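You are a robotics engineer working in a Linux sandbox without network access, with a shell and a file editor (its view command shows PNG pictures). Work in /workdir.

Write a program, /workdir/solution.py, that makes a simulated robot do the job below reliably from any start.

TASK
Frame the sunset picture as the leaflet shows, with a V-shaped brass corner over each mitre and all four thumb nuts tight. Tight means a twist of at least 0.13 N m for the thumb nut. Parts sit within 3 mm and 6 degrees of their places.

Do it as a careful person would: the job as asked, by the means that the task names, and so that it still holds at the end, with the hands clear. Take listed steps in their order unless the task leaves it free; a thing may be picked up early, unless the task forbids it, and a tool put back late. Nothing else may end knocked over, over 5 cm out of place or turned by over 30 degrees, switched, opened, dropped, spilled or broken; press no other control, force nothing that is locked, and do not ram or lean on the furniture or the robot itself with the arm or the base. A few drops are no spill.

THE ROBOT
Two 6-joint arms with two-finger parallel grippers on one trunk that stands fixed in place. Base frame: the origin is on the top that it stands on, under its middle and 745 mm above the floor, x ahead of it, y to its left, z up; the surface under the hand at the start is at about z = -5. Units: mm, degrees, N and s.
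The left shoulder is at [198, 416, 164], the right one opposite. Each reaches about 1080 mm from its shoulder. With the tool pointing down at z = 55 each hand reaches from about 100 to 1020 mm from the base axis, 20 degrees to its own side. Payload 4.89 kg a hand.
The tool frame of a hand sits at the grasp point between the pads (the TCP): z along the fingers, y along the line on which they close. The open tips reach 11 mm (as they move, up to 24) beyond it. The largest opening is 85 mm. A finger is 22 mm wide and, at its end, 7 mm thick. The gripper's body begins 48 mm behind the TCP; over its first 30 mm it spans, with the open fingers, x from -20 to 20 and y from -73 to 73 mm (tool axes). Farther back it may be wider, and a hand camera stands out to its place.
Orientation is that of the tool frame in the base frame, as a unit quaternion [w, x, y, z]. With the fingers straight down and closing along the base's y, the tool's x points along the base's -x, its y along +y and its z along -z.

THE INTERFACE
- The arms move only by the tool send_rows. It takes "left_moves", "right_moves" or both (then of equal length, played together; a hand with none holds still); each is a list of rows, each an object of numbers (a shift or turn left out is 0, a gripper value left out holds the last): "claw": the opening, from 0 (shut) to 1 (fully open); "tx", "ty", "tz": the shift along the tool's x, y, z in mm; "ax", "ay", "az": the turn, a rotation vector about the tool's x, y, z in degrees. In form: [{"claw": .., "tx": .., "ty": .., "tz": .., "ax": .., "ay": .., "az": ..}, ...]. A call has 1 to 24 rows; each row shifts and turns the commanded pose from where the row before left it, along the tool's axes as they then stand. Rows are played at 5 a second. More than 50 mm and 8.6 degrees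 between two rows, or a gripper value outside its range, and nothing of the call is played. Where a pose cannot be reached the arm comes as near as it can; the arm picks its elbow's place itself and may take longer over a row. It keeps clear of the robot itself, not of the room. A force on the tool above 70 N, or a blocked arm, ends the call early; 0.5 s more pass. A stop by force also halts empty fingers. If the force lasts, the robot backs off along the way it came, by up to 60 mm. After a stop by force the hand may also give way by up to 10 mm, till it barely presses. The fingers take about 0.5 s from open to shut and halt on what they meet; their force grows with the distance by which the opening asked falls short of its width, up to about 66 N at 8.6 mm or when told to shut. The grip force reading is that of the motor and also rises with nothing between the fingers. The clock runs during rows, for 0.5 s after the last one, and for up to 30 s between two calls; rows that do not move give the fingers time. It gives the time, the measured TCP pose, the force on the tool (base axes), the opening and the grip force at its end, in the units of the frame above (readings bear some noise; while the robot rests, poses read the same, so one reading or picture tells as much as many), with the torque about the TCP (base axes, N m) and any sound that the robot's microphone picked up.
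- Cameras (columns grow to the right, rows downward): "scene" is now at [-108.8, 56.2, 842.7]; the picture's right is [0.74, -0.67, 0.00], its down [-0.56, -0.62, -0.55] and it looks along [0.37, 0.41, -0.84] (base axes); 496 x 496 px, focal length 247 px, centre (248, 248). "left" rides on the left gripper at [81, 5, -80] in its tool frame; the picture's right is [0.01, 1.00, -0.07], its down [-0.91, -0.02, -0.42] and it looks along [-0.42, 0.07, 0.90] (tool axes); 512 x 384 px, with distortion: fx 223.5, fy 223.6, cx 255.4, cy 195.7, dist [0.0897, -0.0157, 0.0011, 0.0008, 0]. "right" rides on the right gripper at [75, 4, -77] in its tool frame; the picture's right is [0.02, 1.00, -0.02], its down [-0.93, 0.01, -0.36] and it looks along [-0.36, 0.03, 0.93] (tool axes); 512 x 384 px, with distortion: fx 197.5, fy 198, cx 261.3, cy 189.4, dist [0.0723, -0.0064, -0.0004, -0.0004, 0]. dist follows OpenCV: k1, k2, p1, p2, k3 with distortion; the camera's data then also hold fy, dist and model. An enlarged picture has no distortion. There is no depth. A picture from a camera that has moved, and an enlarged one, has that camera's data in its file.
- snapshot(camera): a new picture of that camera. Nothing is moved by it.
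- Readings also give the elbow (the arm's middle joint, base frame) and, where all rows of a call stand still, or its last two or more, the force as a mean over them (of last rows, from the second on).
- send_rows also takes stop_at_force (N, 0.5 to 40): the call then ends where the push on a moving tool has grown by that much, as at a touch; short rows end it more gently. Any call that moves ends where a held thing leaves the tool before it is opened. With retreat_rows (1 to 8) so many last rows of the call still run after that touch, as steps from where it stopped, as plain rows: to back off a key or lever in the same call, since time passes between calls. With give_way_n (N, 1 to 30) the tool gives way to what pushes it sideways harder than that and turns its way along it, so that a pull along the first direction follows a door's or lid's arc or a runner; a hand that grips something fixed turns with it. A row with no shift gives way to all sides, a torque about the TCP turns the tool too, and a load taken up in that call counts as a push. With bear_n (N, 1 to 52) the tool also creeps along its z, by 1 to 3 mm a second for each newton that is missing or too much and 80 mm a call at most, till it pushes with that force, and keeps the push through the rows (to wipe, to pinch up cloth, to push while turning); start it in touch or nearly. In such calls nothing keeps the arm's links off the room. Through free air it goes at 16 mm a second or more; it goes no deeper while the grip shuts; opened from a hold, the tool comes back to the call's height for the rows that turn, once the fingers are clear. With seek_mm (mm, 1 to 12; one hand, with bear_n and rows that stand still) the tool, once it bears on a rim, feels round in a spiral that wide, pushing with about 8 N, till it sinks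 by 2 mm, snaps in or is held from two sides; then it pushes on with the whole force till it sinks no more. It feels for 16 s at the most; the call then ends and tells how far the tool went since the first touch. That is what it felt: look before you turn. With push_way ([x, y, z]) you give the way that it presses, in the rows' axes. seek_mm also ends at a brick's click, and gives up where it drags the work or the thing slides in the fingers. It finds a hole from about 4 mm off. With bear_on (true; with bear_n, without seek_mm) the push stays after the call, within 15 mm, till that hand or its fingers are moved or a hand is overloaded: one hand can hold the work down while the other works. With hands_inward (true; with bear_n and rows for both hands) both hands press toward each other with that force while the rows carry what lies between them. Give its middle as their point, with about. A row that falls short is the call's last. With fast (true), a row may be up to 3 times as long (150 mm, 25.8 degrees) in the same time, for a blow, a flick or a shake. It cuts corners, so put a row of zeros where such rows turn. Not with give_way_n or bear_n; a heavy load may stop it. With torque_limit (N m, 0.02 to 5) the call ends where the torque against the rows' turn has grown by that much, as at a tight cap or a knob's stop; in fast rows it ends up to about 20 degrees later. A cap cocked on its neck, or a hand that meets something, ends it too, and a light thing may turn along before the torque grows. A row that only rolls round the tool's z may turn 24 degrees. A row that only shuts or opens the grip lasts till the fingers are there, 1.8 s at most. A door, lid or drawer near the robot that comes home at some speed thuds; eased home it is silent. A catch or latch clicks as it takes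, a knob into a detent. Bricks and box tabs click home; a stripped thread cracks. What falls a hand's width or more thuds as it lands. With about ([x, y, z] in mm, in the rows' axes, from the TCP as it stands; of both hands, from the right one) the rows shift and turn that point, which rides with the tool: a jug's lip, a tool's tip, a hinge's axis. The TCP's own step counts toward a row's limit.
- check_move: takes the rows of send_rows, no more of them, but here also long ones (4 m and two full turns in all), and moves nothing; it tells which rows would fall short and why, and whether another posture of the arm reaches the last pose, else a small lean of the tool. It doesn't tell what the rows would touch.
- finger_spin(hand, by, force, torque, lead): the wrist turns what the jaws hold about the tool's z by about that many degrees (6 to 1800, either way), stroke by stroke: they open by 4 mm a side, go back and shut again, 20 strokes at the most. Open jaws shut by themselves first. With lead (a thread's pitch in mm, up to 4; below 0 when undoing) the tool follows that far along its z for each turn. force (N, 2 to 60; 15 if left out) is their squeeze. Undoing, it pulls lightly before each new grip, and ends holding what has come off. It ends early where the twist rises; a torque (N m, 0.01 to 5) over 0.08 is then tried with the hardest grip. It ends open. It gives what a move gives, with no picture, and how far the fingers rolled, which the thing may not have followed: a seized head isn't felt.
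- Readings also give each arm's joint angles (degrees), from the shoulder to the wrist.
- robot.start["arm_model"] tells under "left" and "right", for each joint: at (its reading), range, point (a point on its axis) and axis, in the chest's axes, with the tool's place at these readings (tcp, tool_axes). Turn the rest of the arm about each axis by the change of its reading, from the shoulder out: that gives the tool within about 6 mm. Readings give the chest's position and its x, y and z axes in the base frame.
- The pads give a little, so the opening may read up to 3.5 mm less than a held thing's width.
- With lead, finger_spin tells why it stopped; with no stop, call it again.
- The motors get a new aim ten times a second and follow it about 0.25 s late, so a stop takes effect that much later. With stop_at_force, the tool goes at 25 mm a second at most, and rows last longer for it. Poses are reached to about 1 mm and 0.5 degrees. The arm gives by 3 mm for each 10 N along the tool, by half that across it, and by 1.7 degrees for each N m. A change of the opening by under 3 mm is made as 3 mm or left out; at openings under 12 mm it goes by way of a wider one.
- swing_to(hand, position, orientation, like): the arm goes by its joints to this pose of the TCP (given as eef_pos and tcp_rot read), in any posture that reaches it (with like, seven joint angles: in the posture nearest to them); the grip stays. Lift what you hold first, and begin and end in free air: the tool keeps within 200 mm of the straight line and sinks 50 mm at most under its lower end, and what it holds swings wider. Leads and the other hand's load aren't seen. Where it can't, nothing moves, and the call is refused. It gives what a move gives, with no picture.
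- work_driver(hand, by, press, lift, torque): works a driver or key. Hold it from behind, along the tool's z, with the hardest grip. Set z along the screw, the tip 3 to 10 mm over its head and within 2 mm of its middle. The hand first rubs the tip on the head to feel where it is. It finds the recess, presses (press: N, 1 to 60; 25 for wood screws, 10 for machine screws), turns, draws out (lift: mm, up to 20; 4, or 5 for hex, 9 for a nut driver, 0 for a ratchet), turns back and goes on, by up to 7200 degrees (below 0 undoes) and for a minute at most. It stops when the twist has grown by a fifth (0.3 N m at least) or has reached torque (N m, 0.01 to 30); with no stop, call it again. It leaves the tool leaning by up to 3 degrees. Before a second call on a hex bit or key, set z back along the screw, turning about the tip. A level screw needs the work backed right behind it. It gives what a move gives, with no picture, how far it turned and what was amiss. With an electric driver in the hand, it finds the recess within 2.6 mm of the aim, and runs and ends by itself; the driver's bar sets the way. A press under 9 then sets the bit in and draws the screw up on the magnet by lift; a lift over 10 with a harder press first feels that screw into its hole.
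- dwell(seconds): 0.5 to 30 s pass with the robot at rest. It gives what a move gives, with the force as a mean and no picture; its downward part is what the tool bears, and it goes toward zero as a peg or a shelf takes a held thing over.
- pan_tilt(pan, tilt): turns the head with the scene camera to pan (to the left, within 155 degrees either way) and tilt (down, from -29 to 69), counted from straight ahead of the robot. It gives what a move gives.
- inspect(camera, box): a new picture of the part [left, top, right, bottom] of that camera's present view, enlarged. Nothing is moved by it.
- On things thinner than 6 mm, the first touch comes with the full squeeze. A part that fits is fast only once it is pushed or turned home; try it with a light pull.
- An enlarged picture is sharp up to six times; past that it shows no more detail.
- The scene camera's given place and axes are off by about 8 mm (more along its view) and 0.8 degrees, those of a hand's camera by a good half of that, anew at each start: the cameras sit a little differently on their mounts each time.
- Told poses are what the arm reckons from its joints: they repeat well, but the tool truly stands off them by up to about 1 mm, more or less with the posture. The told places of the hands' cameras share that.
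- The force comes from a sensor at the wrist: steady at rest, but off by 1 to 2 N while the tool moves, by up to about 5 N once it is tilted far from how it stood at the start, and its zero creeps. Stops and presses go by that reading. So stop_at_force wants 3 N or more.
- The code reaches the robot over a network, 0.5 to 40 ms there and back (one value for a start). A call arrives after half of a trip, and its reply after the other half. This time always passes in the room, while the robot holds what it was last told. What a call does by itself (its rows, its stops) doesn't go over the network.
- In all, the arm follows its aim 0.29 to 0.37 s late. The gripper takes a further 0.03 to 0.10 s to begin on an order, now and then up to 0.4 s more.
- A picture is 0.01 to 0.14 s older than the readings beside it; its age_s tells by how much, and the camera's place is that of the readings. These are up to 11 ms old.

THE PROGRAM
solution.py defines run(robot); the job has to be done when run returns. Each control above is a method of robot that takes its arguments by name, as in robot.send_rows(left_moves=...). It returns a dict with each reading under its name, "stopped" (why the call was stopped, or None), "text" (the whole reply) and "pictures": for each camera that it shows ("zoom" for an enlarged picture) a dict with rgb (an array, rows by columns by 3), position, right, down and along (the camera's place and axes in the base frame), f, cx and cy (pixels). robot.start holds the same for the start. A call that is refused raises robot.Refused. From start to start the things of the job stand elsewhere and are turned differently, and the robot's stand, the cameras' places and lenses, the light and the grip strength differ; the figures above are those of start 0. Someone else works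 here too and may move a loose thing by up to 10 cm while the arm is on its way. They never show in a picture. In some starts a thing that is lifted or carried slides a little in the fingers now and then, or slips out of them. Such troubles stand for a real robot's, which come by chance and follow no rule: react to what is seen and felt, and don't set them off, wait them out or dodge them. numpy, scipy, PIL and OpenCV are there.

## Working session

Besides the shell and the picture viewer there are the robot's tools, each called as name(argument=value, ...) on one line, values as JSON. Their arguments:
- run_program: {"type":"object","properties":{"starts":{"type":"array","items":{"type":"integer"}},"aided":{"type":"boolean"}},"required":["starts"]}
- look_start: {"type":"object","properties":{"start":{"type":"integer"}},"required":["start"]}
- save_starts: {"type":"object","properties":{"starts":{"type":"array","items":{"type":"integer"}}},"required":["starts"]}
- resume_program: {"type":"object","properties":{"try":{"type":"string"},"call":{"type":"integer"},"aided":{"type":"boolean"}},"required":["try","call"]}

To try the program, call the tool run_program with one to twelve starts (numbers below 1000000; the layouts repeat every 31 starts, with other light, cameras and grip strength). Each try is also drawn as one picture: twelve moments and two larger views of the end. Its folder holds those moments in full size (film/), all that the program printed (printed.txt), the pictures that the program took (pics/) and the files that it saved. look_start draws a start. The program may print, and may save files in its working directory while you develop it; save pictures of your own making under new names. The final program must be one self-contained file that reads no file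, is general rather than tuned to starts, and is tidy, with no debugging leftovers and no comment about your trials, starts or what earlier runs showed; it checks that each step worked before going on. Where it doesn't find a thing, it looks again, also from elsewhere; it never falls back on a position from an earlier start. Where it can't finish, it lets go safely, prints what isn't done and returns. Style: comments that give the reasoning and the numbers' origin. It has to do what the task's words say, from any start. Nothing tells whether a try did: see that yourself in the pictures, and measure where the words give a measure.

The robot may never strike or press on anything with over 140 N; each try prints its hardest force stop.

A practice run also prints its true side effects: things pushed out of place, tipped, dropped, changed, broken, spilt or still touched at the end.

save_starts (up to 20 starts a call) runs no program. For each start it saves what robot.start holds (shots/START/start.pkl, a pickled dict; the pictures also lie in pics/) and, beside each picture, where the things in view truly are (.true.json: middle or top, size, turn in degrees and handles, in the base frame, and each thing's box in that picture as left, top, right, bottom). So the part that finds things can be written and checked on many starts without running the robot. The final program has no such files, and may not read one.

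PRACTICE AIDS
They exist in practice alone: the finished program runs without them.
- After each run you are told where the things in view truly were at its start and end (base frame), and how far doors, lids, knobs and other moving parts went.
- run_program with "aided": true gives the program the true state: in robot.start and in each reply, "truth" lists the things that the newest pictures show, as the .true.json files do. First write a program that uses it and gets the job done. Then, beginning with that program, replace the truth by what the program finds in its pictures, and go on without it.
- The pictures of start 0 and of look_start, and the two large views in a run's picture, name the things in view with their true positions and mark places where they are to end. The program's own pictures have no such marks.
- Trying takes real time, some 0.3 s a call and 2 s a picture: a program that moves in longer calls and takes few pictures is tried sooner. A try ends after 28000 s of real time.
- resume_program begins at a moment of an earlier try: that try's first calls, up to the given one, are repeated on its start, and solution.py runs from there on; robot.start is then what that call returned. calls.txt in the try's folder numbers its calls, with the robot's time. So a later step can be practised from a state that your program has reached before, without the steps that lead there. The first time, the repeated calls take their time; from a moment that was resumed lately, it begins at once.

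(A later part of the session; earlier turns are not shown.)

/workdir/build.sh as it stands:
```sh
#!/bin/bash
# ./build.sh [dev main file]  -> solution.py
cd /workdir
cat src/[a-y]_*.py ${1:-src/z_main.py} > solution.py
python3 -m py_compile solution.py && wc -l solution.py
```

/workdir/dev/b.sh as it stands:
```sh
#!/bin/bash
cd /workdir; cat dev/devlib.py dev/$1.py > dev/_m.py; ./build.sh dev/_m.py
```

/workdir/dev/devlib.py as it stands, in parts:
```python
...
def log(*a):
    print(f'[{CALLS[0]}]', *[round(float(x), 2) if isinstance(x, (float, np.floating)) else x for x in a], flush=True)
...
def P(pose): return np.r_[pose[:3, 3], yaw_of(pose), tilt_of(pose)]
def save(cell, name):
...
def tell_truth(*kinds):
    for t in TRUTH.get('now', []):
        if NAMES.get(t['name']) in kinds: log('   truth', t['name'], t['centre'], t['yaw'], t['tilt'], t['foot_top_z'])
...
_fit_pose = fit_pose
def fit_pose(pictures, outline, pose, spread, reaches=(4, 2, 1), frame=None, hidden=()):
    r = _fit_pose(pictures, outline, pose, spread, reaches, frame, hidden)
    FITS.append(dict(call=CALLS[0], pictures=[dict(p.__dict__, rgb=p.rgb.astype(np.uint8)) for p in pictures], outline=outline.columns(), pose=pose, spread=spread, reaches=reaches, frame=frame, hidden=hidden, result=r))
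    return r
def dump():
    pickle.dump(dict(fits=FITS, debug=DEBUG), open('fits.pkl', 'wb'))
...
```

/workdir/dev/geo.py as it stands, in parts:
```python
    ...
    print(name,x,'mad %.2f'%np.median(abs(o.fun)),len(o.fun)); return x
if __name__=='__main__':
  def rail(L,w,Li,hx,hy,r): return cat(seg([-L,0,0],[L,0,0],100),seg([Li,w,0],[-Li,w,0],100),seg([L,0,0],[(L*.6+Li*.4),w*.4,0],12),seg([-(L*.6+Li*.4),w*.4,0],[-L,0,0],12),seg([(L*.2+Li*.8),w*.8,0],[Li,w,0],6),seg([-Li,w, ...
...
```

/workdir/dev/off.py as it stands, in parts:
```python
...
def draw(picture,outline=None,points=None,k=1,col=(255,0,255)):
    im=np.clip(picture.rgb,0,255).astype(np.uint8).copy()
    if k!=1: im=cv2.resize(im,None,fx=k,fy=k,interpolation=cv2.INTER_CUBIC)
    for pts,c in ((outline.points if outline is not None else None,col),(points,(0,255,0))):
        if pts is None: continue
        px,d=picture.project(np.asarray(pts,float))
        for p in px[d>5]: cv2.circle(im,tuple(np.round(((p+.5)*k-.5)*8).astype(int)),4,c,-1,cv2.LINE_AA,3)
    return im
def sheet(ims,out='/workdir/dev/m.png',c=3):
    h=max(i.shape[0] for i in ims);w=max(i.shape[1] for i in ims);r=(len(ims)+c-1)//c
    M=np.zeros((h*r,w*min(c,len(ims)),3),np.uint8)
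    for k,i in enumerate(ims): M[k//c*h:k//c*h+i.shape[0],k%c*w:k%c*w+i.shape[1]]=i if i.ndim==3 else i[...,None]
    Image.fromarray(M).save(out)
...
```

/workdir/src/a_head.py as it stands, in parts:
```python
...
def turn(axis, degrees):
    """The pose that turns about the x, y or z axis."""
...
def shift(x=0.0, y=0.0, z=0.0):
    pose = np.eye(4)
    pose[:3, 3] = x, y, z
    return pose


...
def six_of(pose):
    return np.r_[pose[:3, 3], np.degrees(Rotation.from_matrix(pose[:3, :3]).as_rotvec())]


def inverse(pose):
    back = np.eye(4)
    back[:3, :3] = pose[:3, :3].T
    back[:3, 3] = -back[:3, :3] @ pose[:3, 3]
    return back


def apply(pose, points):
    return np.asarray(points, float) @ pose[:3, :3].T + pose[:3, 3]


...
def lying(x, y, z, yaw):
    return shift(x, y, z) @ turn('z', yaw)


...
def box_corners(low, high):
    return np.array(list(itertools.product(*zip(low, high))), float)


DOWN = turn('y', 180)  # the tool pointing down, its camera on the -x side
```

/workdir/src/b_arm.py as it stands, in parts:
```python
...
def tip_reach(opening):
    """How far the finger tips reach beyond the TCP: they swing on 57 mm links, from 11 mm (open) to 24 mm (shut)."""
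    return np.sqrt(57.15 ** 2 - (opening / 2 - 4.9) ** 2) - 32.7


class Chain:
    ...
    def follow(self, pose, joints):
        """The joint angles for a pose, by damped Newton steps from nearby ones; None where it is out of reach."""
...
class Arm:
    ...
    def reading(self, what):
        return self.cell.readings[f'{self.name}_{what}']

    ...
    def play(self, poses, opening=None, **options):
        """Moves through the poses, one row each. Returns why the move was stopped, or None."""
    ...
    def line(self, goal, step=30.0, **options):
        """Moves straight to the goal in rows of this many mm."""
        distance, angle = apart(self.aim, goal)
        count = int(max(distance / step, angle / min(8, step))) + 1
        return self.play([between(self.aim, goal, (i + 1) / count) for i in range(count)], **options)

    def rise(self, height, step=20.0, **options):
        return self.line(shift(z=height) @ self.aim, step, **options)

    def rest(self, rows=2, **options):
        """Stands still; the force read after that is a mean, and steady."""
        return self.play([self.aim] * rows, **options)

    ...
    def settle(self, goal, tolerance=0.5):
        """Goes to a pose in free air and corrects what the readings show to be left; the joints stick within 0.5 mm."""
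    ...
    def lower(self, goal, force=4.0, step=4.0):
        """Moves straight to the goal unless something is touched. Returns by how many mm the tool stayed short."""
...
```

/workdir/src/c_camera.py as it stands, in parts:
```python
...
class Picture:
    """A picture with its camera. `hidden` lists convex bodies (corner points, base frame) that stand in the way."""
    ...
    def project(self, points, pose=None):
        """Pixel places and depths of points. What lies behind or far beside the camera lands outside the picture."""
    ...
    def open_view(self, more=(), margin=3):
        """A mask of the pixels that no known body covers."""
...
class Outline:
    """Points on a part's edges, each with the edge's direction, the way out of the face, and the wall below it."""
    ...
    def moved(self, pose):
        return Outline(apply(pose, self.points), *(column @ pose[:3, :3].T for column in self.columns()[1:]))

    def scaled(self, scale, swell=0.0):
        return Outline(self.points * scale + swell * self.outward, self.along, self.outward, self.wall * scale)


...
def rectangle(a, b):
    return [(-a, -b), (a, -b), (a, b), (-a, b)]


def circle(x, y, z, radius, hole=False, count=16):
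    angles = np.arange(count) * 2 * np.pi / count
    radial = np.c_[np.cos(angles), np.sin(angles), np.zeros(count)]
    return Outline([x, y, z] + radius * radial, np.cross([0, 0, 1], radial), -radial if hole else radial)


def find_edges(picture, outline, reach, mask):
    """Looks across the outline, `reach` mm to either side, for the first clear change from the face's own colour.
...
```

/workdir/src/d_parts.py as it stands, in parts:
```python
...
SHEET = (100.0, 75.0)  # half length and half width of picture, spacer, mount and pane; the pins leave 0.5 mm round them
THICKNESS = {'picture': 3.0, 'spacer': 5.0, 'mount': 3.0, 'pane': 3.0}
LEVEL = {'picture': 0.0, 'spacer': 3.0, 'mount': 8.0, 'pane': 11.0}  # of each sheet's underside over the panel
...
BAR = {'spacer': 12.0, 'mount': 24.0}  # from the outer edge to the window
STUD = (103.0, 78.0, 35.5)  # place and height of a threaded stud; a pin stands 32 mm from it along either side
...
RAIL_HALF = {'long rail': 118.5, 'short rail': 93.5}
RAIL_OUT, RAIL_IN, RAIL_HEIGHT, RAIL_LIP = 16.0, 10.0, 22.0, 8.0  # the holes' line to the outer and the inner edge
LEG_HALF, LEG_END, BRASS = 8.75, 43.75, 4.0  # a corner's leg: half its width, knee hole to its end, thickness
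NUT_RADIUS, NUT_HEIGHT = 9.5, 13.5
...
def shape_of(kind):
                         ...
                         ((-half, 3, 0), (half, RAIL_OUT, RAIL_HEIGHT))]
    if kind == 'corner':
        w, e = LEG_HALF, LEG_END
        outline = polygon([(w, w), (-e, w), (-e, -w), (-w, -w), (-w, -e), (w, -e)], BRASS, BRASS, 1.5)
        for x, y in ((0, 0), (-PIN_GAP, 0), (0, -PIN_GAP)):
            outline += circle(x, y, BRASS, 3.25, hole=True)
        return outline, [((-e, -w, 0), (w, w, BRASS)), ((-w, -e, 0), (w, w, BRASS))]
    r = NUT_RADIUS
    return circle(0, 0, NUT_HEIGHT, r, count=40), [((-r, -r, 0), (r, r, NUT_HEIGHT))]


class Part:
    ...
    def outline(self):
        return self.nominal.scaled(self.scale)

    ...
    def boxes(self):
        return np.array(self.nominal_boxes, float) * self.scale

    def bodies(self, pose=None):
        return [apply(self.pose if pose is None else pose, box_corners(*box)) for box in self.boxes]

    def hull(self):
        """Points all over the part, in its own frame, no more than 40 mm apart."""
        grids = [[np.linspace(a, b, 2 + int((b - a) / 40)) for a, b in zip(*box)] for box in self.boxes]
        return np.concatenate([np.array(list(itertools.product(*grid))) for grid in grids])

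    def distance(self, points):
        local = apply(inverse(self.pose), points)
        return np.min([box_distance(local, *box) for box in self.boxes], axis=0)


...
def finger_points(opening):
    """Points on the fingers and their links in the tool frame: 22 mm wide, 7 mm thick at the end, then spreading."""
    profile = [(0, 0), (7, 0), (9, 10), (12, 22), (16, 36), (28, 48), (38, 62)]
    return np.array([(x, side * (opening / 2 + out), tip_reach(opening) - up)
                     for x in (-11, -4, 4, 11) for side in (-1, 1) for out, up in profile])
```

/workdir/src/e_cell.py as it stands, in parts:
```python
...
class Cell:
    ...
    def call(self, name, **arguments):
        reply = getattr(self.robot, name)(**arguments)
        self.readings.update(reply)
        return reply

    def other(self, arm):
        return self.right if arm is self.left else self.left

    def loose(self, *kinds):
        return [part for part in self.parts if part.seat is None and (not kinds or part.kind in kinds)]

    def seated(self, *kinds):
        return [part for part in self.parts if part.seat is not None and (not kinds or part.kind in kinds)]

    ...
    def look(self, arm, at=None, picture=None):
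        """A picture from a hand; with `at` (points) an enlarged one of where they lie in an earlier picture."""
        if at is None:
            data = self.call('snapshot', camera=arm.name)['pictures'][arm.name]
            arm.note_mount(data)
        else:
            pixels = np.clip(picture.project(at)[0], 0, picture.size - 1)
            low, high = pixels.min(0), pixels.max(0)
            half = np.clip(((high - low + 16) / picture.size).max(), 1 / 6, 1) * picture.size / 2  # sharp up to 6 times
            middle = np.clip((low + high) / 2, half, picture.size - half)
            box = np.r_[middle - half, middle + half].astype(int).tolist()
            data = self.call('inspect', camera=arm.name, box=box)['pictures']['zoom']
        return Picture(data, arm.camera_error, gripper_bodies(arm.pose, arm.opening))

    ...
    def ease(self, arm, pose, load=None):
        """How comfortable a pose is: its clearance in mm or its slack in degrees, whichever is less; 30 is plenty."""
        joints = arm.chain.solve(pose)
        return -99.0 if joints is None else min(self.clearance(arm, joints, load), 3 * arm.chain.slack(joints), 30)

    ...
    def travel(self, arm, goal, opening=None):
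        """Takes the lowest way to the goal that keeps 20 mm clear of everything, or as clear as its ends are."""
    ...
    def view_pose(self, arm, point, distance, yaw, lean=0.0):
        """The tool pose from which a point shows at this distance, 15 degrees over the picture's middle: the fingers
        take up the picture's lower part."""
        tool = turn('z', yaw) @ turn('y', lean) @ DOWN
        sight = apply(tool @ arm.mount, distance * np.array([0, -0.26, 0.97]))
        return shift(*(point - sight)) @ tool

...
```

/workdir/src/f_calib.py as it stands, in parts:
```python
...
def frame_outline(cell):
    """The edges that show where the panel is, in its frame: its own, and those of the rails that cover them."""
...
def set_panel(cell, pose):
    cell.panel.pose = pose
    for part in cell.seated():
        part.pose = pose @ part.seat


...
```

View /workdir/dev/m.png

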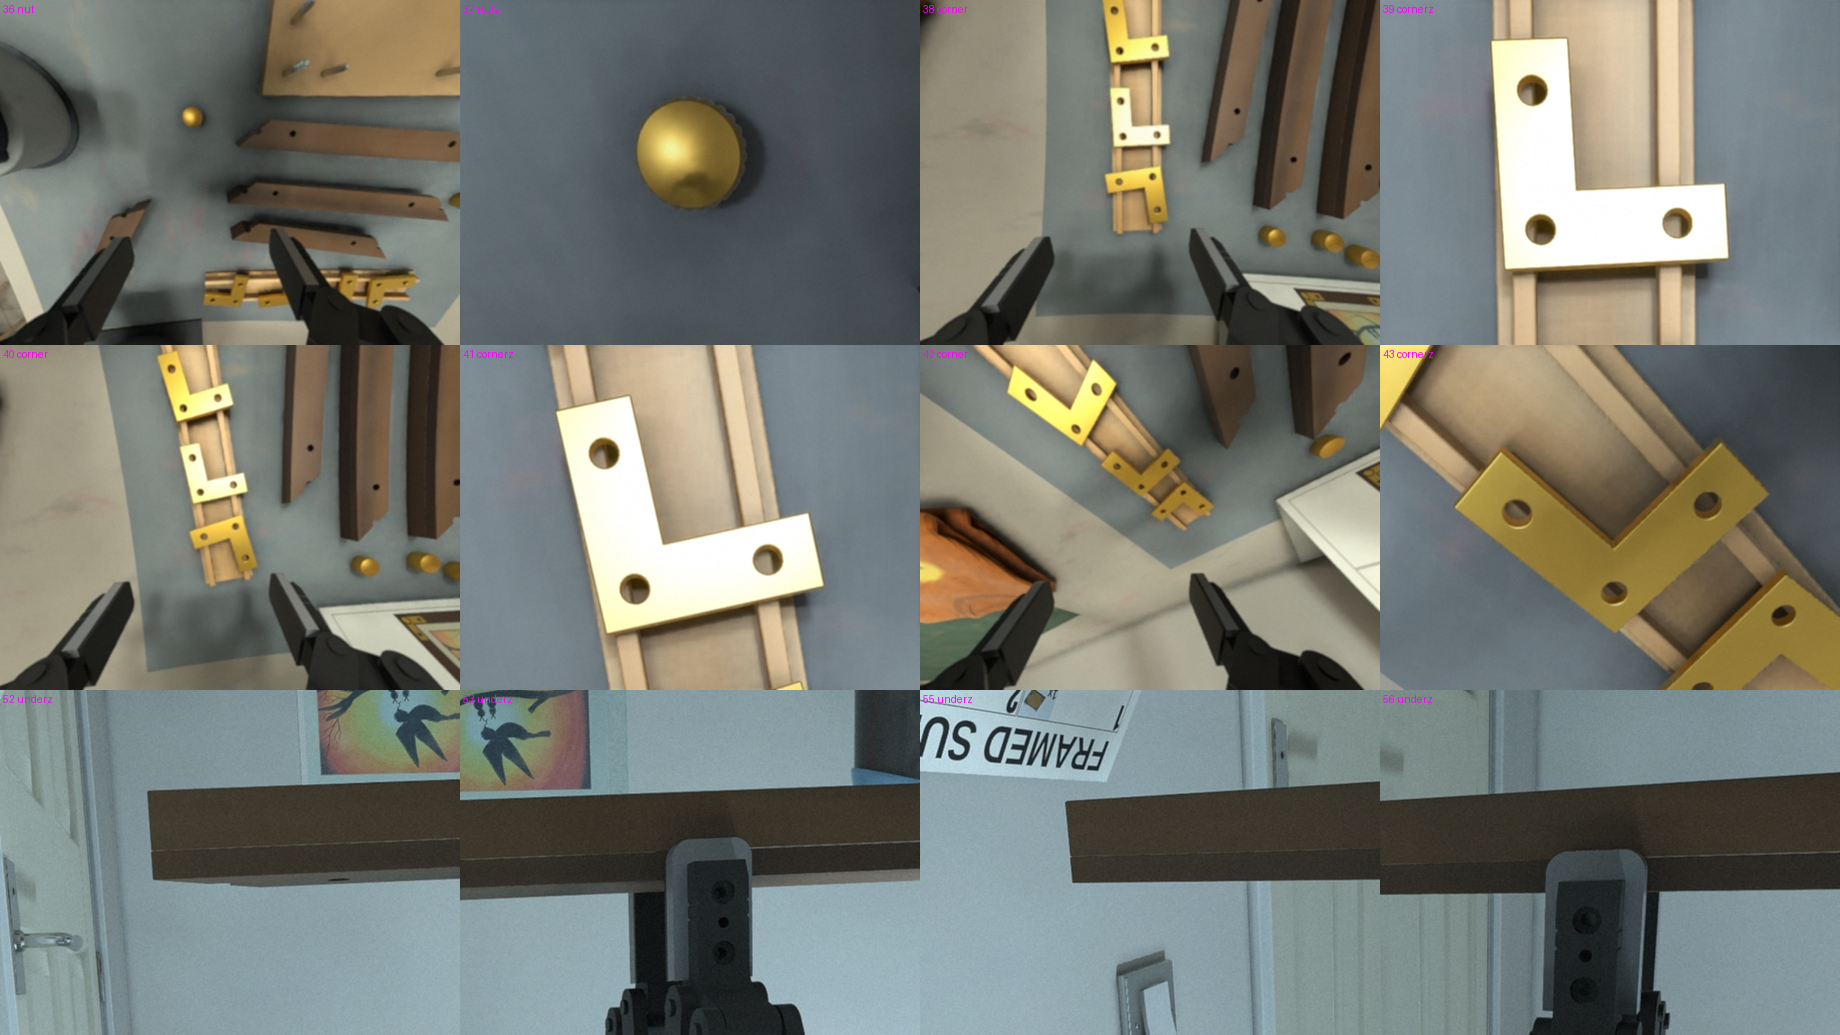

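```bash
cd /workdir && python3 - <<'E'
p='/workdir/src/c_camera.py'; t=open(p).read()
t=t.replace("""    def scaled(self, scale, swell=0.0):""","""    def solid(self):
        \"\"\"With the walls' lower edges too: where a wall shows, that edge is the one against the background.\"\"\"
        walled = self[self.wall.any(1)]
        return self + Outline(walled.points + walled.wall, walled.along, walled.outward, -walled.wall)

    def scaled(self, scale, swell=0.0):""")
open(p,'w').write(t)
p='/workdir/src/d_parts.py'; t=open(p).read()
t=t.replace("""def circle(x, y, z, radius, hole=False, count=16):""","""def circle(x, y, z, radius, hole=False, count=16, wall=0.0):""")
t=t.replace("return circle(0, 0, NUT_HEIGHT, r, count=40)","return circle(0, 0, NUT_HEIGHT, r, count=40, wall=NUT_HEIGHT)")
open(p,'w').write(t)
p='/workdir/src/c_camera.py'; t=open(p).read()
t=t.replace("""def circle(x, y, z, radius, hole=False, count=16):""","""def circle(x, y, z, radius, hole=False, count=16, wall=0.0):""")
t=t.replace("-radial if hole else radial)","-radial if hole else radial, [0, 0, -wall])")
open(p,'w').write(t)
E
cat > src/h_flat.py <<'E'
# ---------------------------------------------------------------------------------------------------------------------
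# The parts that lie flat: they are taken from above and lowered straight onto their seats

HOVER = 42.0  # a carried part's underside over the panel (nominal), clear of the studs


def seats_of(kind, scale):
    """The places for a kind of part on the panel. Each entry lists the turns in which the part fits there."""
    if kind in THICKNESS:
        return [[lying(0, 0, LEVEL[kind] * scale, yaw) for yaw in (0, 180)]]
    if kind in RAIL_HALF:
        yaws, out = ((0, 180), STUD[1]) if kind == 'long rail' else ((90, 270), STUD[0])
        return [[turn('z', yaw) @ shift(y=out * scale)] for yaw in yaws]
    studs = zip(rectangle(STUD[0] * scale, STUD[1] * scale), (180, 270, 0, 90))
    if kind == 'corner':
        return [[lying(x, y, RAIL_HEIGHT * scale, yaw)] for (x, y), yaw in studs]
    return [[lying(x, y, (RAIL_HEIGHT + BRASS) * scale, yaw + more) for more in range(0, 360, 30)] for (x, y), yaw in studs]


def grips_of(part):
    """The width that the fingers close on, and the tool's poses on the part, each with a cost."""
    s, kind = part.scale, part.kind
    if kind in BAR:  # across the middle of a long side; the tips reach a little under it
        width, low = BAR[kind] * s, {'spacer': -1.0, 'mount': -2.0}[kind]
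        places = [(lying(x, side * (SHEET[1] * s - width / 2), 0, yaw), abs(x) / 10)
                  for side in (-1, 1) for x in (0, -20, 20) for yaw in (0, 180)]
    elif kind in RAIL_HALF:  # by its lip, so that the inner finger stays over the pane
        width, low = (RAIL_OUT + RAIL_IN) * s, (RAIL_HEIGHT - RAIL_LIP) * s + 1.5
        places = [(lying(x, (RAIL_OUT - RAIL_IN) / 2 * s, 0, yaw), abs(x) / 5) for x in (0, -20, 20) for yaw in (0, 180)]
    elif kind == 'corner':  # across a leg, with the knee toward the camera
        width, low, out = 2 * LEG_HALF * s, -0.3, LEG_HALF * s + 17
        places = [(lying(-out, 0, 0, 180), 0), (lying(0, -out, 0, 270), 0)]
    else:
        width, low = 2 * NUT_RADIUS * s, 4.0
        places = [(lying(0, 0, 0, yaw), 0) for yaw in range(0, 360, 30)]
    return width, [(shift(z=low + tip_reach(width)) @ place @ DOWN, cost) for place, cost in places]


def finger_room(cell, part, tool, opening):
    points = apply(tool, finger_points(opening))
    return min([other.distance(points).min() for other in [cell.panel, *cell.parts] if other is not part], default=99)


def free_seats(cell, kind):
    taken = [part.seat[:2, 3] for part in cell.seated(kind)]
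    return [turns for turns in seats_of(kind, cell.scale)
            if not any(np.linalg.norm(turns[0][:2, 3] - place) < 20 for place in taken)]


def plan_flat(cell, arm, part):
    """The best grip and seat for this arm, with a mark that is below zero where it won't do."""
    width, grips = grips_of(part)
    plans = []
    for grip, cost in grips:
        load = apply(inverse(grip), part.hull())
        tool = part.pose @ grip
        take = min(cell.ease(arm, tool), cell.ease(arm, shift(z=60) @ tool), 4 * finger_room(cell, part, tool, width + 8))
        for turns in free_seats(cell, part.kind):
            for seat in turns[:1] if part.kind == 'nut' else turns:
                put = cell.ease(arm, cell.panel.pose @ shift(z=10) @ seat @ grip, load)
                plans.append((min(take, put) + 0.01 * (take + put) - cost, grip, seat))
    return max(plans, key=lambda plan: plan[0])


def track_panel(cell, pictures, hidden=()):
    pose, share, count = fit_pose(pictures, frame_outline(cell), cell.panel.pose, (3, 3, 1e-3, 1e-3, 1e-3, 1.5), hidden=hidden)
    log('panel', six_of(inverse(cell.panel.pose) @ pose)[[0, 1, 5]], share, count)
    set_panel(cell, pose)
    return share, count


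def look_at(cell, arm, part):
    """A picture of a part, enlarged if the part is a small one, and the plain picture."""
    arm.rest(1)
    picture = cell.look(arm)
    if part.kind in ('corner', 'nut'):
        return cell.look(arm, np.concatenate(part.bodies())[:, None] + box_corners((-8, -8, 0), (8, 8, 0)), picture), picture
    return picture, picture


def take_flat(cell, arm, part):
    centre = apply(part.pose, part.boxes.mean((0, 1)))
    if part.kind in BAR:
        pictures = []
        for yaw, aside in ((0, -45), (0, 45)):
            heading = cell.heading(arm, centre)
            cell.travel(arm, shift(*apply(part.pose, [aside, 0, 0]) - part.pose[:3, 3]) @ cell.view_pose(arm, centre, 230, heading + yaw), 85)
            pictures.append(look_at(cell, arm, part)[0])
        pose, share, count = fit_pose(pictures, part.outline, part.pose, (5, 5, 4, 4, 4, 3), (10, 6, 3, 1.5, 1))
        log(part.kind, six_of(inverse(part.pose) @ pose), share, count)
        part.pose = pose
    mark, grip, seat = plan_flat(cell, arm, part)
    log('plan', mark, P(grip), P(seat))
    width = grips_of(part)[0]
    above = {'corner': 25, 'nut': 35}.get(part.kind, 50)
    cell.travel(arm, shift(z=above) @ part.pose @ grip, 85 if part.kind in ('corner', 'nut') else width + 30)
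    picture = look_at(cell, arm, part)[0]
    spread = (3, 3, 1e-3, 1e-3, 1e-3, 1e-3 if part.kind == 'nut' else 3)
    pose, share, count = fit_pose([picture], part.outline, part.pose, spread, (5, 3, 1.5, 1))
    log(part.kind, six_of(inverse(part.pose) @ pose), share, count)
    part.pose = pose
    tool = part.pose @ grip
    arm.line(tool @ shift(z=-16), opening=width + 10)
    short = arm.lower(tool, force=4, step=4)
    if short:
        arm.line(arm.aim @ shift(z=-0.3))
    arm.rest(1)
    grip = inverse(part.pose) @ arm.pose
    arm.grip(width - 4 if part.kind in BAR else 0)
    log('short', short, 'opening', arm.opening, width, arm.reading('grip_force'), arm.force)
    arm.play([shift(z=up) @ arm.aim for up in (3, 8, 16, 28, 45)])
    log('opening', arm.opening, arm.force)
    arm.load = apply(inverse(grip), part.hull())
    return grip, seat, width


def aim_flat(cell, arm, part, grip, seat):
    """Carries the part over its seat and measures it in the fingers, and the panel below, from one picture."""
    hover = shift(z=HOVER * cell.scale - seat[2, 3])
    cell.travel(arm, hover @ cell.panel.pose @ seat @ grip)
    part.pose = arm.pose @ inverse(grip)
    close, picture = look_at(cell, arm, part)
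    part.pose = arm.pose @ inverse(grip)
    fingers = arm.pose @ shift(z=tip_reach(arm.opening) - 3)
    spread = (2, 0.4, 0.7, 1e-3, 1e-3, 1e-3) if part.kind == 'nut' else (2, 0.4, 0.7, 1, 1.5, 0.4)
    pose, share, count = fit_pose([close], part.outline.solid(), part.pose, spread, (3, 1.5, 0.8), frame=fingers)
    log('in hand', six_of(inverse(fingers) @ pose @ inverse(part.pose) @ fingers), share, count)
    part.pose = pose
    track_panel(cell, [picture], part.bodies())
    return inverse(pose) @ arm.pose


def put_flat(cell, arm, part):
    grip, seat, width = take_flat(cell, arm, part)
    grip = aim_flat(cell, arm, part, grip, seat)
    s = cell.scale
    goal = cell.panel.pose @ seat @ grip
    if part.kind == 'nut':
        return screw_nut(cell, arm, part, goal, seat)
    arm.settle(shift(z=(STUD[2] + 3) * s - seat[2, 3]) @ goal)
    log('settled', six_of(inverse(goal) @ arm.pose), arm.force)
    short = arm.lower(shift(z=-1.5) @ goal, force=5, step=3)
    arm.rest(2)
    log('short', short - 1.5, six_of(inverse(goal) @ arm.pose), arm.force)
    arm.load = np.zeros((0, 3))
    arm.grip(width + 8)
    arm.rise(35, 12)
    part.seat, part.pose = seat, cell.panel.pose @ seat


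def screw_nut(cell, arm, part, goal, seat):
    s = cell.scale
    arm.settle(shift(z=(STUD[2] + 3) * s - seat[2, 3]) @ goal)
    log('settled', six_of(inverse(goal) @ arm.pose), arm.force)
    short = arm.lower(goal, force=4, step=2)
    arm.rest(2)
    log('short', short, six_of(inverse(goal) @ arm.pose), arm.force)
    arm.load = np.zeros((0, 3))
    part.seat, part.pose = seat, cell.panel.pose @ seat
E
cat >> dev/devlib.py <<'E'
def check(cell, arm, part):
    centre = cell.panel.pose[:3, 3]
    cell.travel(arm, cell.view_pose(arm, centre, 220, cell.heading(arm, centre)), 85); arm.rest(1)
    pic = cell.look(arm); tell_truth(part.kind, 'panel')
    track_panel(cell, [pic])
    pose, share, count = fit_pose([pic], part.outline, part.pose, (3, 3, 1e-3, 1e-3, 1e-3, 1.5)); log('CHECK', part.kind, six_of(inverse(part.pose) @ pose), share, count)
def guarded(f):
    def run(robot):
        try: f(robot)
        except Exception: traceback.print_exc(file=__import__('sys').stdout)
        dump()
    return run
E
python3 - <<'E'
p='/workdir/src/e_cell.py'; t=open(p).read()
t=t.replace("pixels = np.clip(picture.project(at)[0], 0, picture.size - 1)","pixels = np.clip(picture.project(np.reshape(at, (-1, 3)))[0], 0, picture.size - 1)")
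open(p,'w').write(t)
E
cat > dev/m2.py <<'E'
@guarded
def run(robot):
    cell=load(robot,'/workdir/runs/013_start27/state_picture.pkl')
    arm=cell.left
    cell.scale=1.0835
    for p in [cell.panel,*cell.parts]: p.scale=cell.scale
    for kind in ('spacer','mount','pane'):
        part=cell.loose(kind)[0]; cell.part=part
        (lay_sheet if kind=='pane' else put_flat)(cell,arm,part)
        check(cell,arm,part)
        cell.part=None
        save(cell,kind)
E
dev/b.sh m2
```

```text
1228 solution.py
```

resume_program(try="013_start27", call=47, aided=true)

```text
start 27: the program ran to its end; ended at 188 s after 86 calls; force stops 0; side effects: none; picture: runs/014_start27/film.png
truly, at the start (base frame, mm): frame back panel middle [340.0, 141.0, 24.0], turned -92.0 degrees; sunset picture middle [375.0, 596.0, 86.0], turned -5.0 degrees; black spacer middle [305.0, 403.0, 13.0], turned -93.0 degrees; cream window mount middle [495.0, 402.0, 12.0], turned -90.0 degrees; clear pane middle [371.0, 548.0, 86.0], turned -5.0 degrees; long frame rail middle [339.0, -29.0, 10.0], turned -6.0 degrees; short frame rail middle [307.0, -150.0, 10.0], turned -10.0 degrees; long frame rail middle [329.0, -95.0, 10.0], turned -7.0 degrees; short frame rail middle [47.0, -178.0, 10.0], turned 61.0 degrees; brass corner middle [198.0, -243.0, 12.0], turned 79.0 degrees; brass corner middle [275.0, -250.0, 12.0], turned 96.0 degrees; brass corner middle [357.0, -249.0, 12.0], turned 92.0 degrees; brass corner middle [439.0, -255.0, 12.0], turned -83.0 degrees; thumb nut middle [165.0, -2.0, 5.0], turned 77.0 degrees; thumb nut middle [509.0, -19.0, 5.0], turned -178.0 degrees; thumb nut middle [493.0, -53.0, 5.0], turned 61.0 degrees
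truly, at the end (base frame, mm): frame back panel middle [340.0, 141.0, 24.0], turned -92.0 degrees; sunset picture middle [340.0, 141.0, 14.0], turned -93.0 degrees; black spacer middle [340.0, 140.0, 18.0], turned -92.0 degrees; cream window mount middle [339.0, 140.0, 23.0], turned -93.0 degrees; clear pane middle [339.0, 145.0, 34.0], turned -93.0 degrees; long frame rail middle [339.0, -29.0, 10.0], turned -6.0 degrees; short frame rail middle [307.0, -150.0, 10.0], turned -10.0 degrees; long frame rail middle [329.0, -95.0, 10.0], turned -7.0 degrees; short frame rail middle [47.0, -178.0, 10.0], turned 61.0 degrees; brass corner middle [198.0, -243.0, 12.0], turned 79.0 degrees; brass corner middle [275.0, -250.0, 12.0], turned 96.0 degrees; brass corner middle [357.0, -249.0, 12.0], turned 92.0 degrees; brass corner middle [439.0, -255.0, 12.0], turned -83.0 degrees; thumb nut middle [165.0, -2.0, 5.0], turned 77.0 degrees; thumb nut middle [509.0, -19.0, 5.0], turned -178.0 degrees; thumb nut middle [493.0, -53.0, 5.0], turned 61.0 degrees
[53] spacer [ 0.23 -0.13  0.22 -0.04 -0.15  0.07] 0.79 464
[53] plan 30.6 [  0.    74.76  23.43 180.     0.  ] [0.   0.   3.25 0.   0.  ]
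[56] spacer [-0.74  0.05  0.   -0.   -0.    0.  ] 0.84 204
[60] short 0.0 opening 13.3 13.0 27.4 [ 0.4 -0.3  0.7]
[61] opening 13.3 [ 1.1 -0.4 -0.6]
[64] in hand [-0.06 -1.    0.24  0.1  -0.25 -0.07] 0.98 133
[64] panel [-0.32  0.23 -0.03] 0.99 108
[68] settled [  0.36  -0.42 -38.28   0.07   0.17  -0.19] [ 0.2 -0.2 -0.7]
[70] short 0.69 [-0.13  0.06 -0.79  0.15  0.08 -0.19] [-0.5 -0.7  0.8]
[75]    truth frame back panel [340.0, 141.0, 24.0] -93.0 0 [-2.0, 50.0]
[75]    truth black spacer [340.0, 140.0, 18.0] -93.0 0 [16.0, 21.0]
[75] panel [0.66 0.03 0.03] 0.92 231
[75] CHECK spacer [ 0.35  0.51  0.   -0.   -0.   -0.01] 0.95 205
[75] SAVED spacer
[81] mount [ 0.6   0.05  1.4   0.3  -0.02  0.43] 0.99 628
[81] plan 30.6 [  0.   -68.26  21.87 180.     0.  ] [0.   0.   8.67 0.   0.  ]
[84] mount [-0.82  0.04 -0.   -0.   -0.    0.01] 1.0 269
[88] short 0.0 opening 24.8 26.0 17.6 [ 0.3 -0.8 -0.4]
[89] opening 24.8 [ 0.7  0.6 -0.7]
[92] in hand [ 0.22 -1.35  0.04 -1.33 -0.21  0.2 ] 0.83 266
[92] panel [-0.11  0.26  0.01] 0.98 131
[100] settled [  0.02  -1.31 -33.53   0.16   0.06   0.14] [ 0.4 -0.5 -0.4]
[102] short 19.15 [  0.1   -0.57 -19.24   0.08   0.14   0.14] [ 0.4 -0.2 -0.7]
[107]    truth frame back panel [340.0, 141.0, 24.0] -92.0 0 [-2.0, 50.0]
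[107]    truth cream window mount [340.0, 140.0, 23.0] -93.0 0 [21.0, 24.0]
[107] panel [ 0.5  -0.27  0.04] 0.94 231
[107] CHECK mount [ 0.34 -0.08  0.    0.   -0.   -0.07] 0.83 244
[107] SAVED mount
[107] 1 0 [30 30 30 30]
[107] 1 180 [30. 30. 23.  3.]
[107] -1 0 [30 30 30 30]
[107] -1 180 [30. 30. 30.  3.]
[107] 1 0 [30 30 30 30]
[107] 1 180 [30. 30. 23.  3.]
[107] -1 0 [30 30 30 30]
[107] -1 180 [30. 30. 30.  3.]
[111] opening 3.3 [ 0.7 -0.2  0.6]
[112] opening 3.3 [ 0.4 -0.4 -2.4]
[116] overhang 62.0 57.45
[116] panel [0.28 0.04 0.   0.   0.   0.1 ] 0.97 200
[125] foot short -1.14 [-0.01  0.79  1.14 -0.16 -0.2   0.09]
[127] leaning [-0.1 -0.4 -2. ]
[128] tip short 0.0 tip height -2.05
[133]    truth frame back panel [340.0, 141.0, 24.0] -92.0 0 [-2.0, 50.0]
[133]    truth clear pane [339.0, 145.0, 34.0] -93.0 5 [24.0, 44.0]
[133] panel [-0.26 -0.23 -0.11] 0.95 231
[133] CHECK pane [-0.99  0.09 -0.   -0.    0.   -0.1 ] 0.5 201
[133] SAVED pane
```

```bash
cd /workdir && cat > dev/fits.py <<'E'
# python3 dev/fits.py run [indices|all] [cols]
import sys
exec(open('/workdir/dev/off.py').read())
def loadfits(run):
    D=pickle.load(open(glob.glob(f'/workdir/runs/{run}*/fits.pkl')[0],'rb'))
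    for f in D['fits']:
        ps=[]
        for d in f['pictures']:
            p=Picture.__new__(Picture); p.__dict__.update(d); p.rgb=p.rgb.astype(np.float32); ps.append(p)
        f['pictures']=ps; f['outline']=Outline(*f['outline'])
    return D
def overlay(f,p,pose=None):
    o=f['outline'].moved(f['result'][0] if pose is None else pose); mask=p.open_view(f['hidden'])
    seen,found,px,nrm=find_edges(p,o,f['reaches'][-1],mask)
    at,d=p.project(o.points); miss=np.abs(np.sum((at-px)*nrm,1)*d/p.focal[0])
    good=found&(miss<0.7)
    im=draw(p,o[seen&~good],o.points[good],col=(255,0,0)); im[mask==0]=im[mask==0]*0.7+np.array([0,0,60])
    cv2.putText(im,f"{f['call']} {f['result'][1]:.2f}",(3,14),0,.5,(255,0,255)); return im
if __name__=='__main__':
    D=loadfits(sys.argv[1]); calls=[int(c) for c in sys.argv[2].split(',')] if len(sys.argv)>2 and sys.argv[2]!='all' else None
    sheet([overlay(f,p) for f in D['fits'] if calls is None or f['call'] in calls for p in f['pictures']],c=int(sys.argv[3]) if len(sys.argv)>3 else 3)
E
python3 dev/fits.py 014 56,64,92,116; ls runs/014_start27/pics/*zoom.png; python3 - <<'E'
exec(open('/workdir/dev/off.py').read())
a=[pickle.load(open(f'runs/{r}_start27/fits.pkl','rb'))['debug'][0] for r in ('013','014')]
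z=[np.array(Image.open(glob.glob(f'runs/{r}_start27/pics/*zoom.png')[0]).convert('RGB')) for r in ('013','014')]
sheet(z+[cv2.resize(x,None,fx=2.4,fy=2.4) for x in a],'dev/m1.png',2)
E
```

```text
runs/014_start27/pics/143_zoom.png
```

View /workdir/dev/m.png

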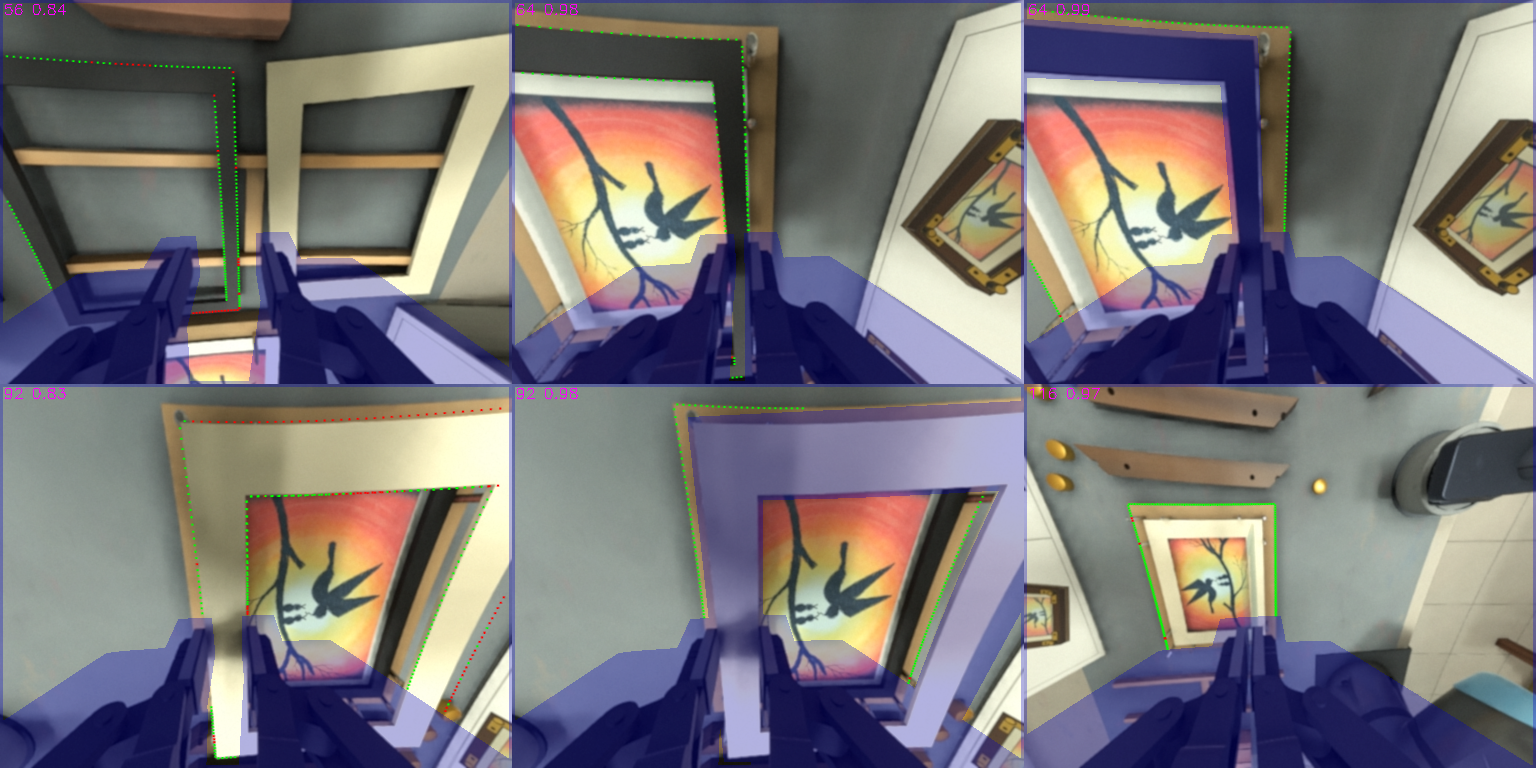

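View /workdir/dev/m1.png

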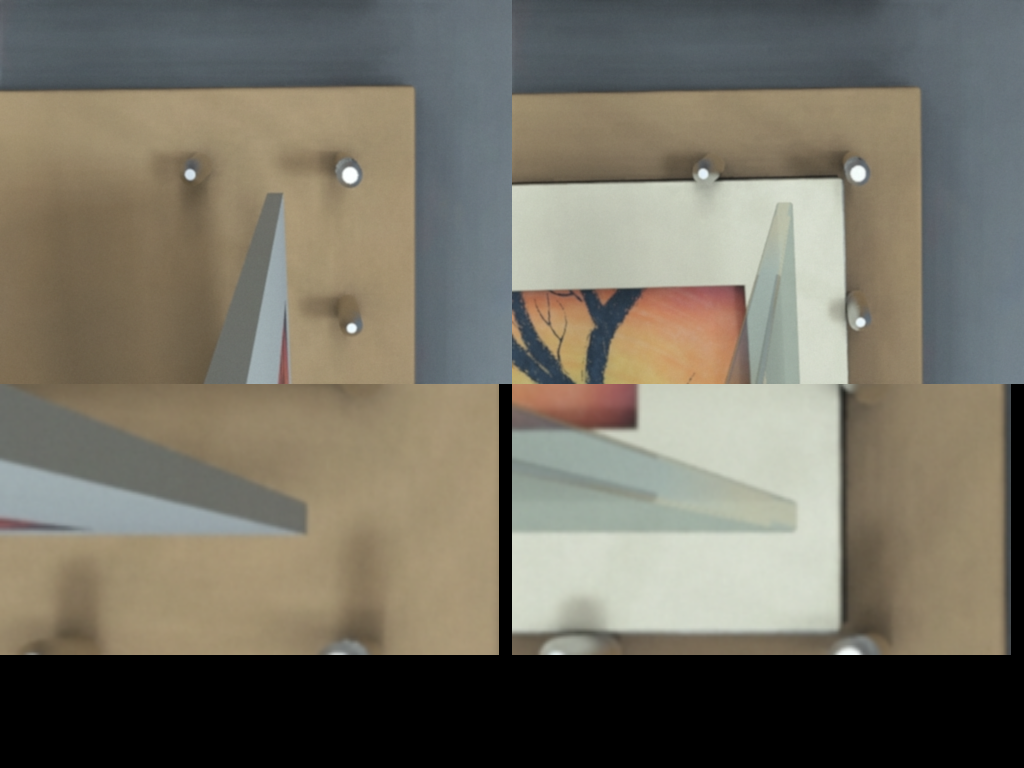

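```bash
cd /workdir && python3 - <<'E'
import sys; sys.argv=['x']
exec(open('/workdir/dev/fits.py').read().replace("__name__=='__main__'","False"))
D=loadfits('014')
ims=[]
for f in D['fits']:
    if f['frame'] is not None:
        F=f['frame']; s=1.0835
        kind='spacer' if f['call']==64 else 'mount'
        side=1 if kind=='spacer' else -1
        bar=[0,side*(75-BAR[kind]/2)*s,0]
        print(kind,'prior bar',apply(inverse(F)@f['pose'],bar),'fit',apply(inverse(F)@f['result'][0],bar))
        for rx in (0,-2,-4,2,4):
            p0=F@turn('x',rx)@inverse(F)@f['pose']
            pose,sh,c=_fit_pose(f['pictures'],f['outline'],p0,(2,1,.7,2,1.5,.4),(5,3,1.5,.8),F)
            print(rx,six_of(inverse(F)@pose@inverse(f['pose'])@F),apply(inverse(F)@pose,bar),round(sh,2),c)
            if rx in(-4,0,4) : f['result']=(pose,sh,c); ims.append(overlay(f,f['pictures'][0]))
sheet(ims)
E
```

```text
spacer prior bar [0.04 0.31 2.31] fit [-0.04 -0.7   2.55]
0 [-0.06 -0.99  0.01  0.16 -0.39 -0.08] [-0.04 -0.68  2.32] 0.98 131
-2 [-0.06 -0.98 -0.    0.14 -0.39 -0.08] [-0.04 -0.68  2.31] 0.98 131
-4 [-0.06 -1.02  0.23  0.03 -0.25 -0.06] [-0.04 -0.71  2.54] 0.98 133
2 [-0.05 -0.99  0.03  0.18 -0.41 -0.08] [-0.03 -0.69  2.34] 0.98 131
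4 [-0.05 -0.99  0.04  0.2  -0.41 -0.08] [-0.03 -0.69  2.35] 0.98 131
mount prior bar [0.33 0.93 1.64] fit [ 0.54 -0.38  1.66]
0 [ 0.26 -1.33  0.07  0.25 -0.27  0.18] [ 0.58 -0.4   1.71] 0.87 272
-2 [ 0.51 -1.52  1.94 -2.33 -0.11  0.23] [ 0.82 -0.52  3.54] 0.78 266
-4 [ 0.44 -1.49  1.2  -4.48 -0.77  0.14] [ 0.74 -0.44  2.76] 0.69 257
2 [ 0.27 -1.33  0.09  0.24 -0.28  0.18] [ 0.58 -0.41  1.73] 0.87 272
4 [ 0.69 -1.32  1.54  0.99 -1.01  0.  ] [ 0.98 -0.42  3.2 ] 0.76 279
```

View /workdir/dev/m.png

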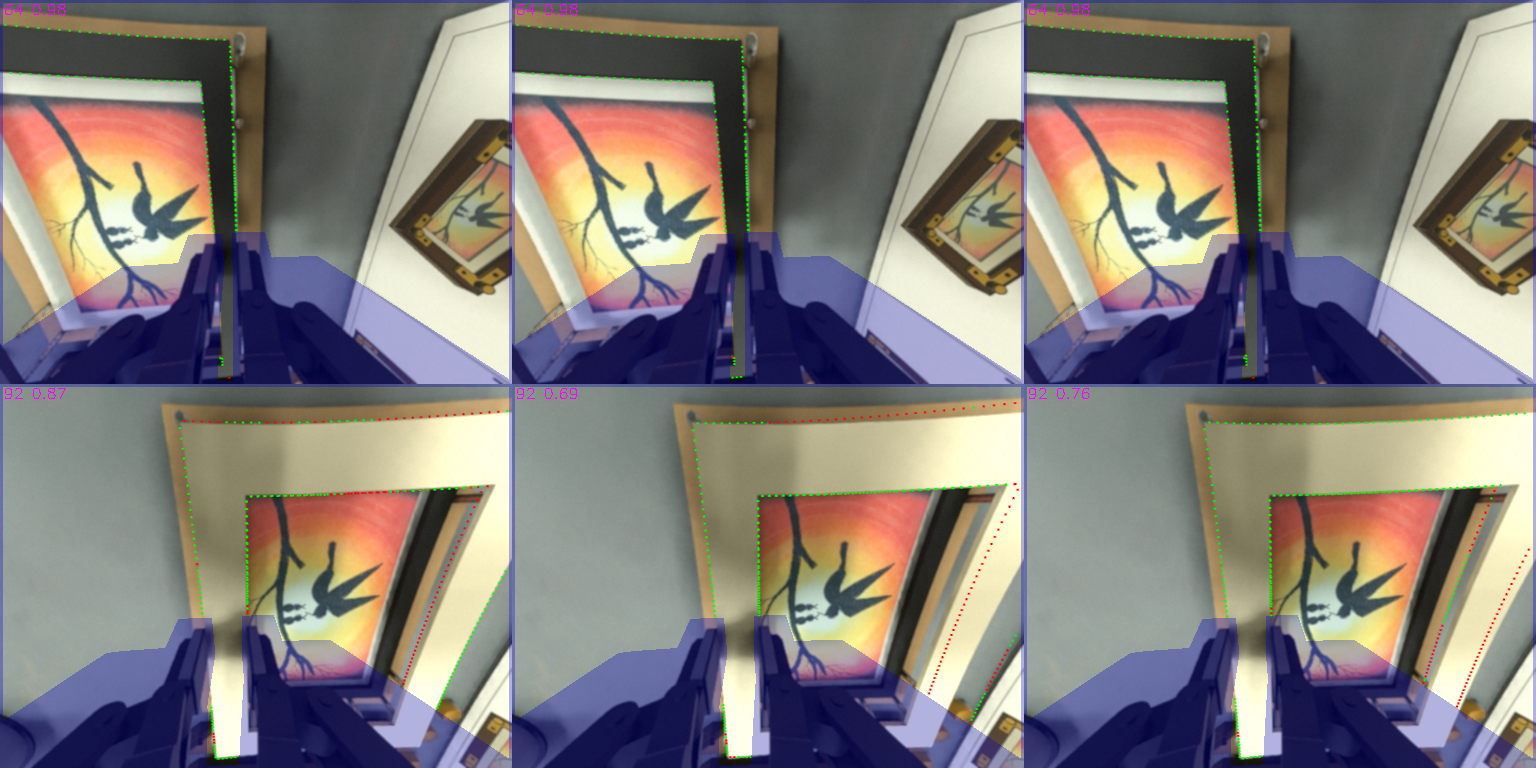

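```bash
cd /workdir && cat > dev/m3.py <<'E'
@guarded
def run(robot):
    cell=load(robot,'/workdir/runs/011_start27/state_calib.pkl'); cell.part=None
    arm=cell.left; rng=np.random.default_rng(0); R=[]
    def rec(tag):
        j0=arm.chain.follow(arm.aim,arm.joints); j1=arm.chain.follow(arm.pose,arm.joints)
        R.append((tag,arm.aim.copy(),arm.pose.copy(),j0,j1))
        log(tag.ljust(8),arm.pose[:3,3]-arm.aim[:3,3],six_of(inverse(arm.aim)@arm.pose)[3:],j1-j0)
    base=lying(420,140,150,90)@DOWN
    cell.travel(arm,base,20); rec('travel'); log(cell.readings['text'])
    for i in range(3): arm.rest(1); rec('rest')
    cell.call('dwell',seconds=2); rec('dwell')
    for d in (0.5,0.5,0.5,0.5,0.5,-0.5,-0.5,-0.5,-0.5,-0.5):
        arm.play([shift(y=d)@arm.aim]); rec(f'y{d}')
    for d in (0.5,0.5,0.5,0.5,-0.5,-0.5,-0.5,-0.5):
        arm.play([shift(x=d)@arm.aim]); rec(f'x{d}')
    for d in (4,-4,10,-10,30,-30):
        arm.play([shift(y=d)@arm.aim]); rec(f'y{d}'); arm.rest(1); rec(' rest')
    for d in (4,-4,10,-10,30,-30):
        arm.play([shift(x=d)@arm.aim]); rec(f'x{d}'); arm.rest(1); rec(' rest')
    for k in range(2):
        for i in range(4): arm.line(shift(z=-8)@arm.aim,3,stop_at_force=10); rec('down')
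        arm.rest(1); rec(' rest')
        arm.line(shift(z=32)@arm.aim); rec('up')
    pickle.dump(R,open('R.pkl','wb'))
E
dev/b.sh m3
```

```text
1241 solution.py
```

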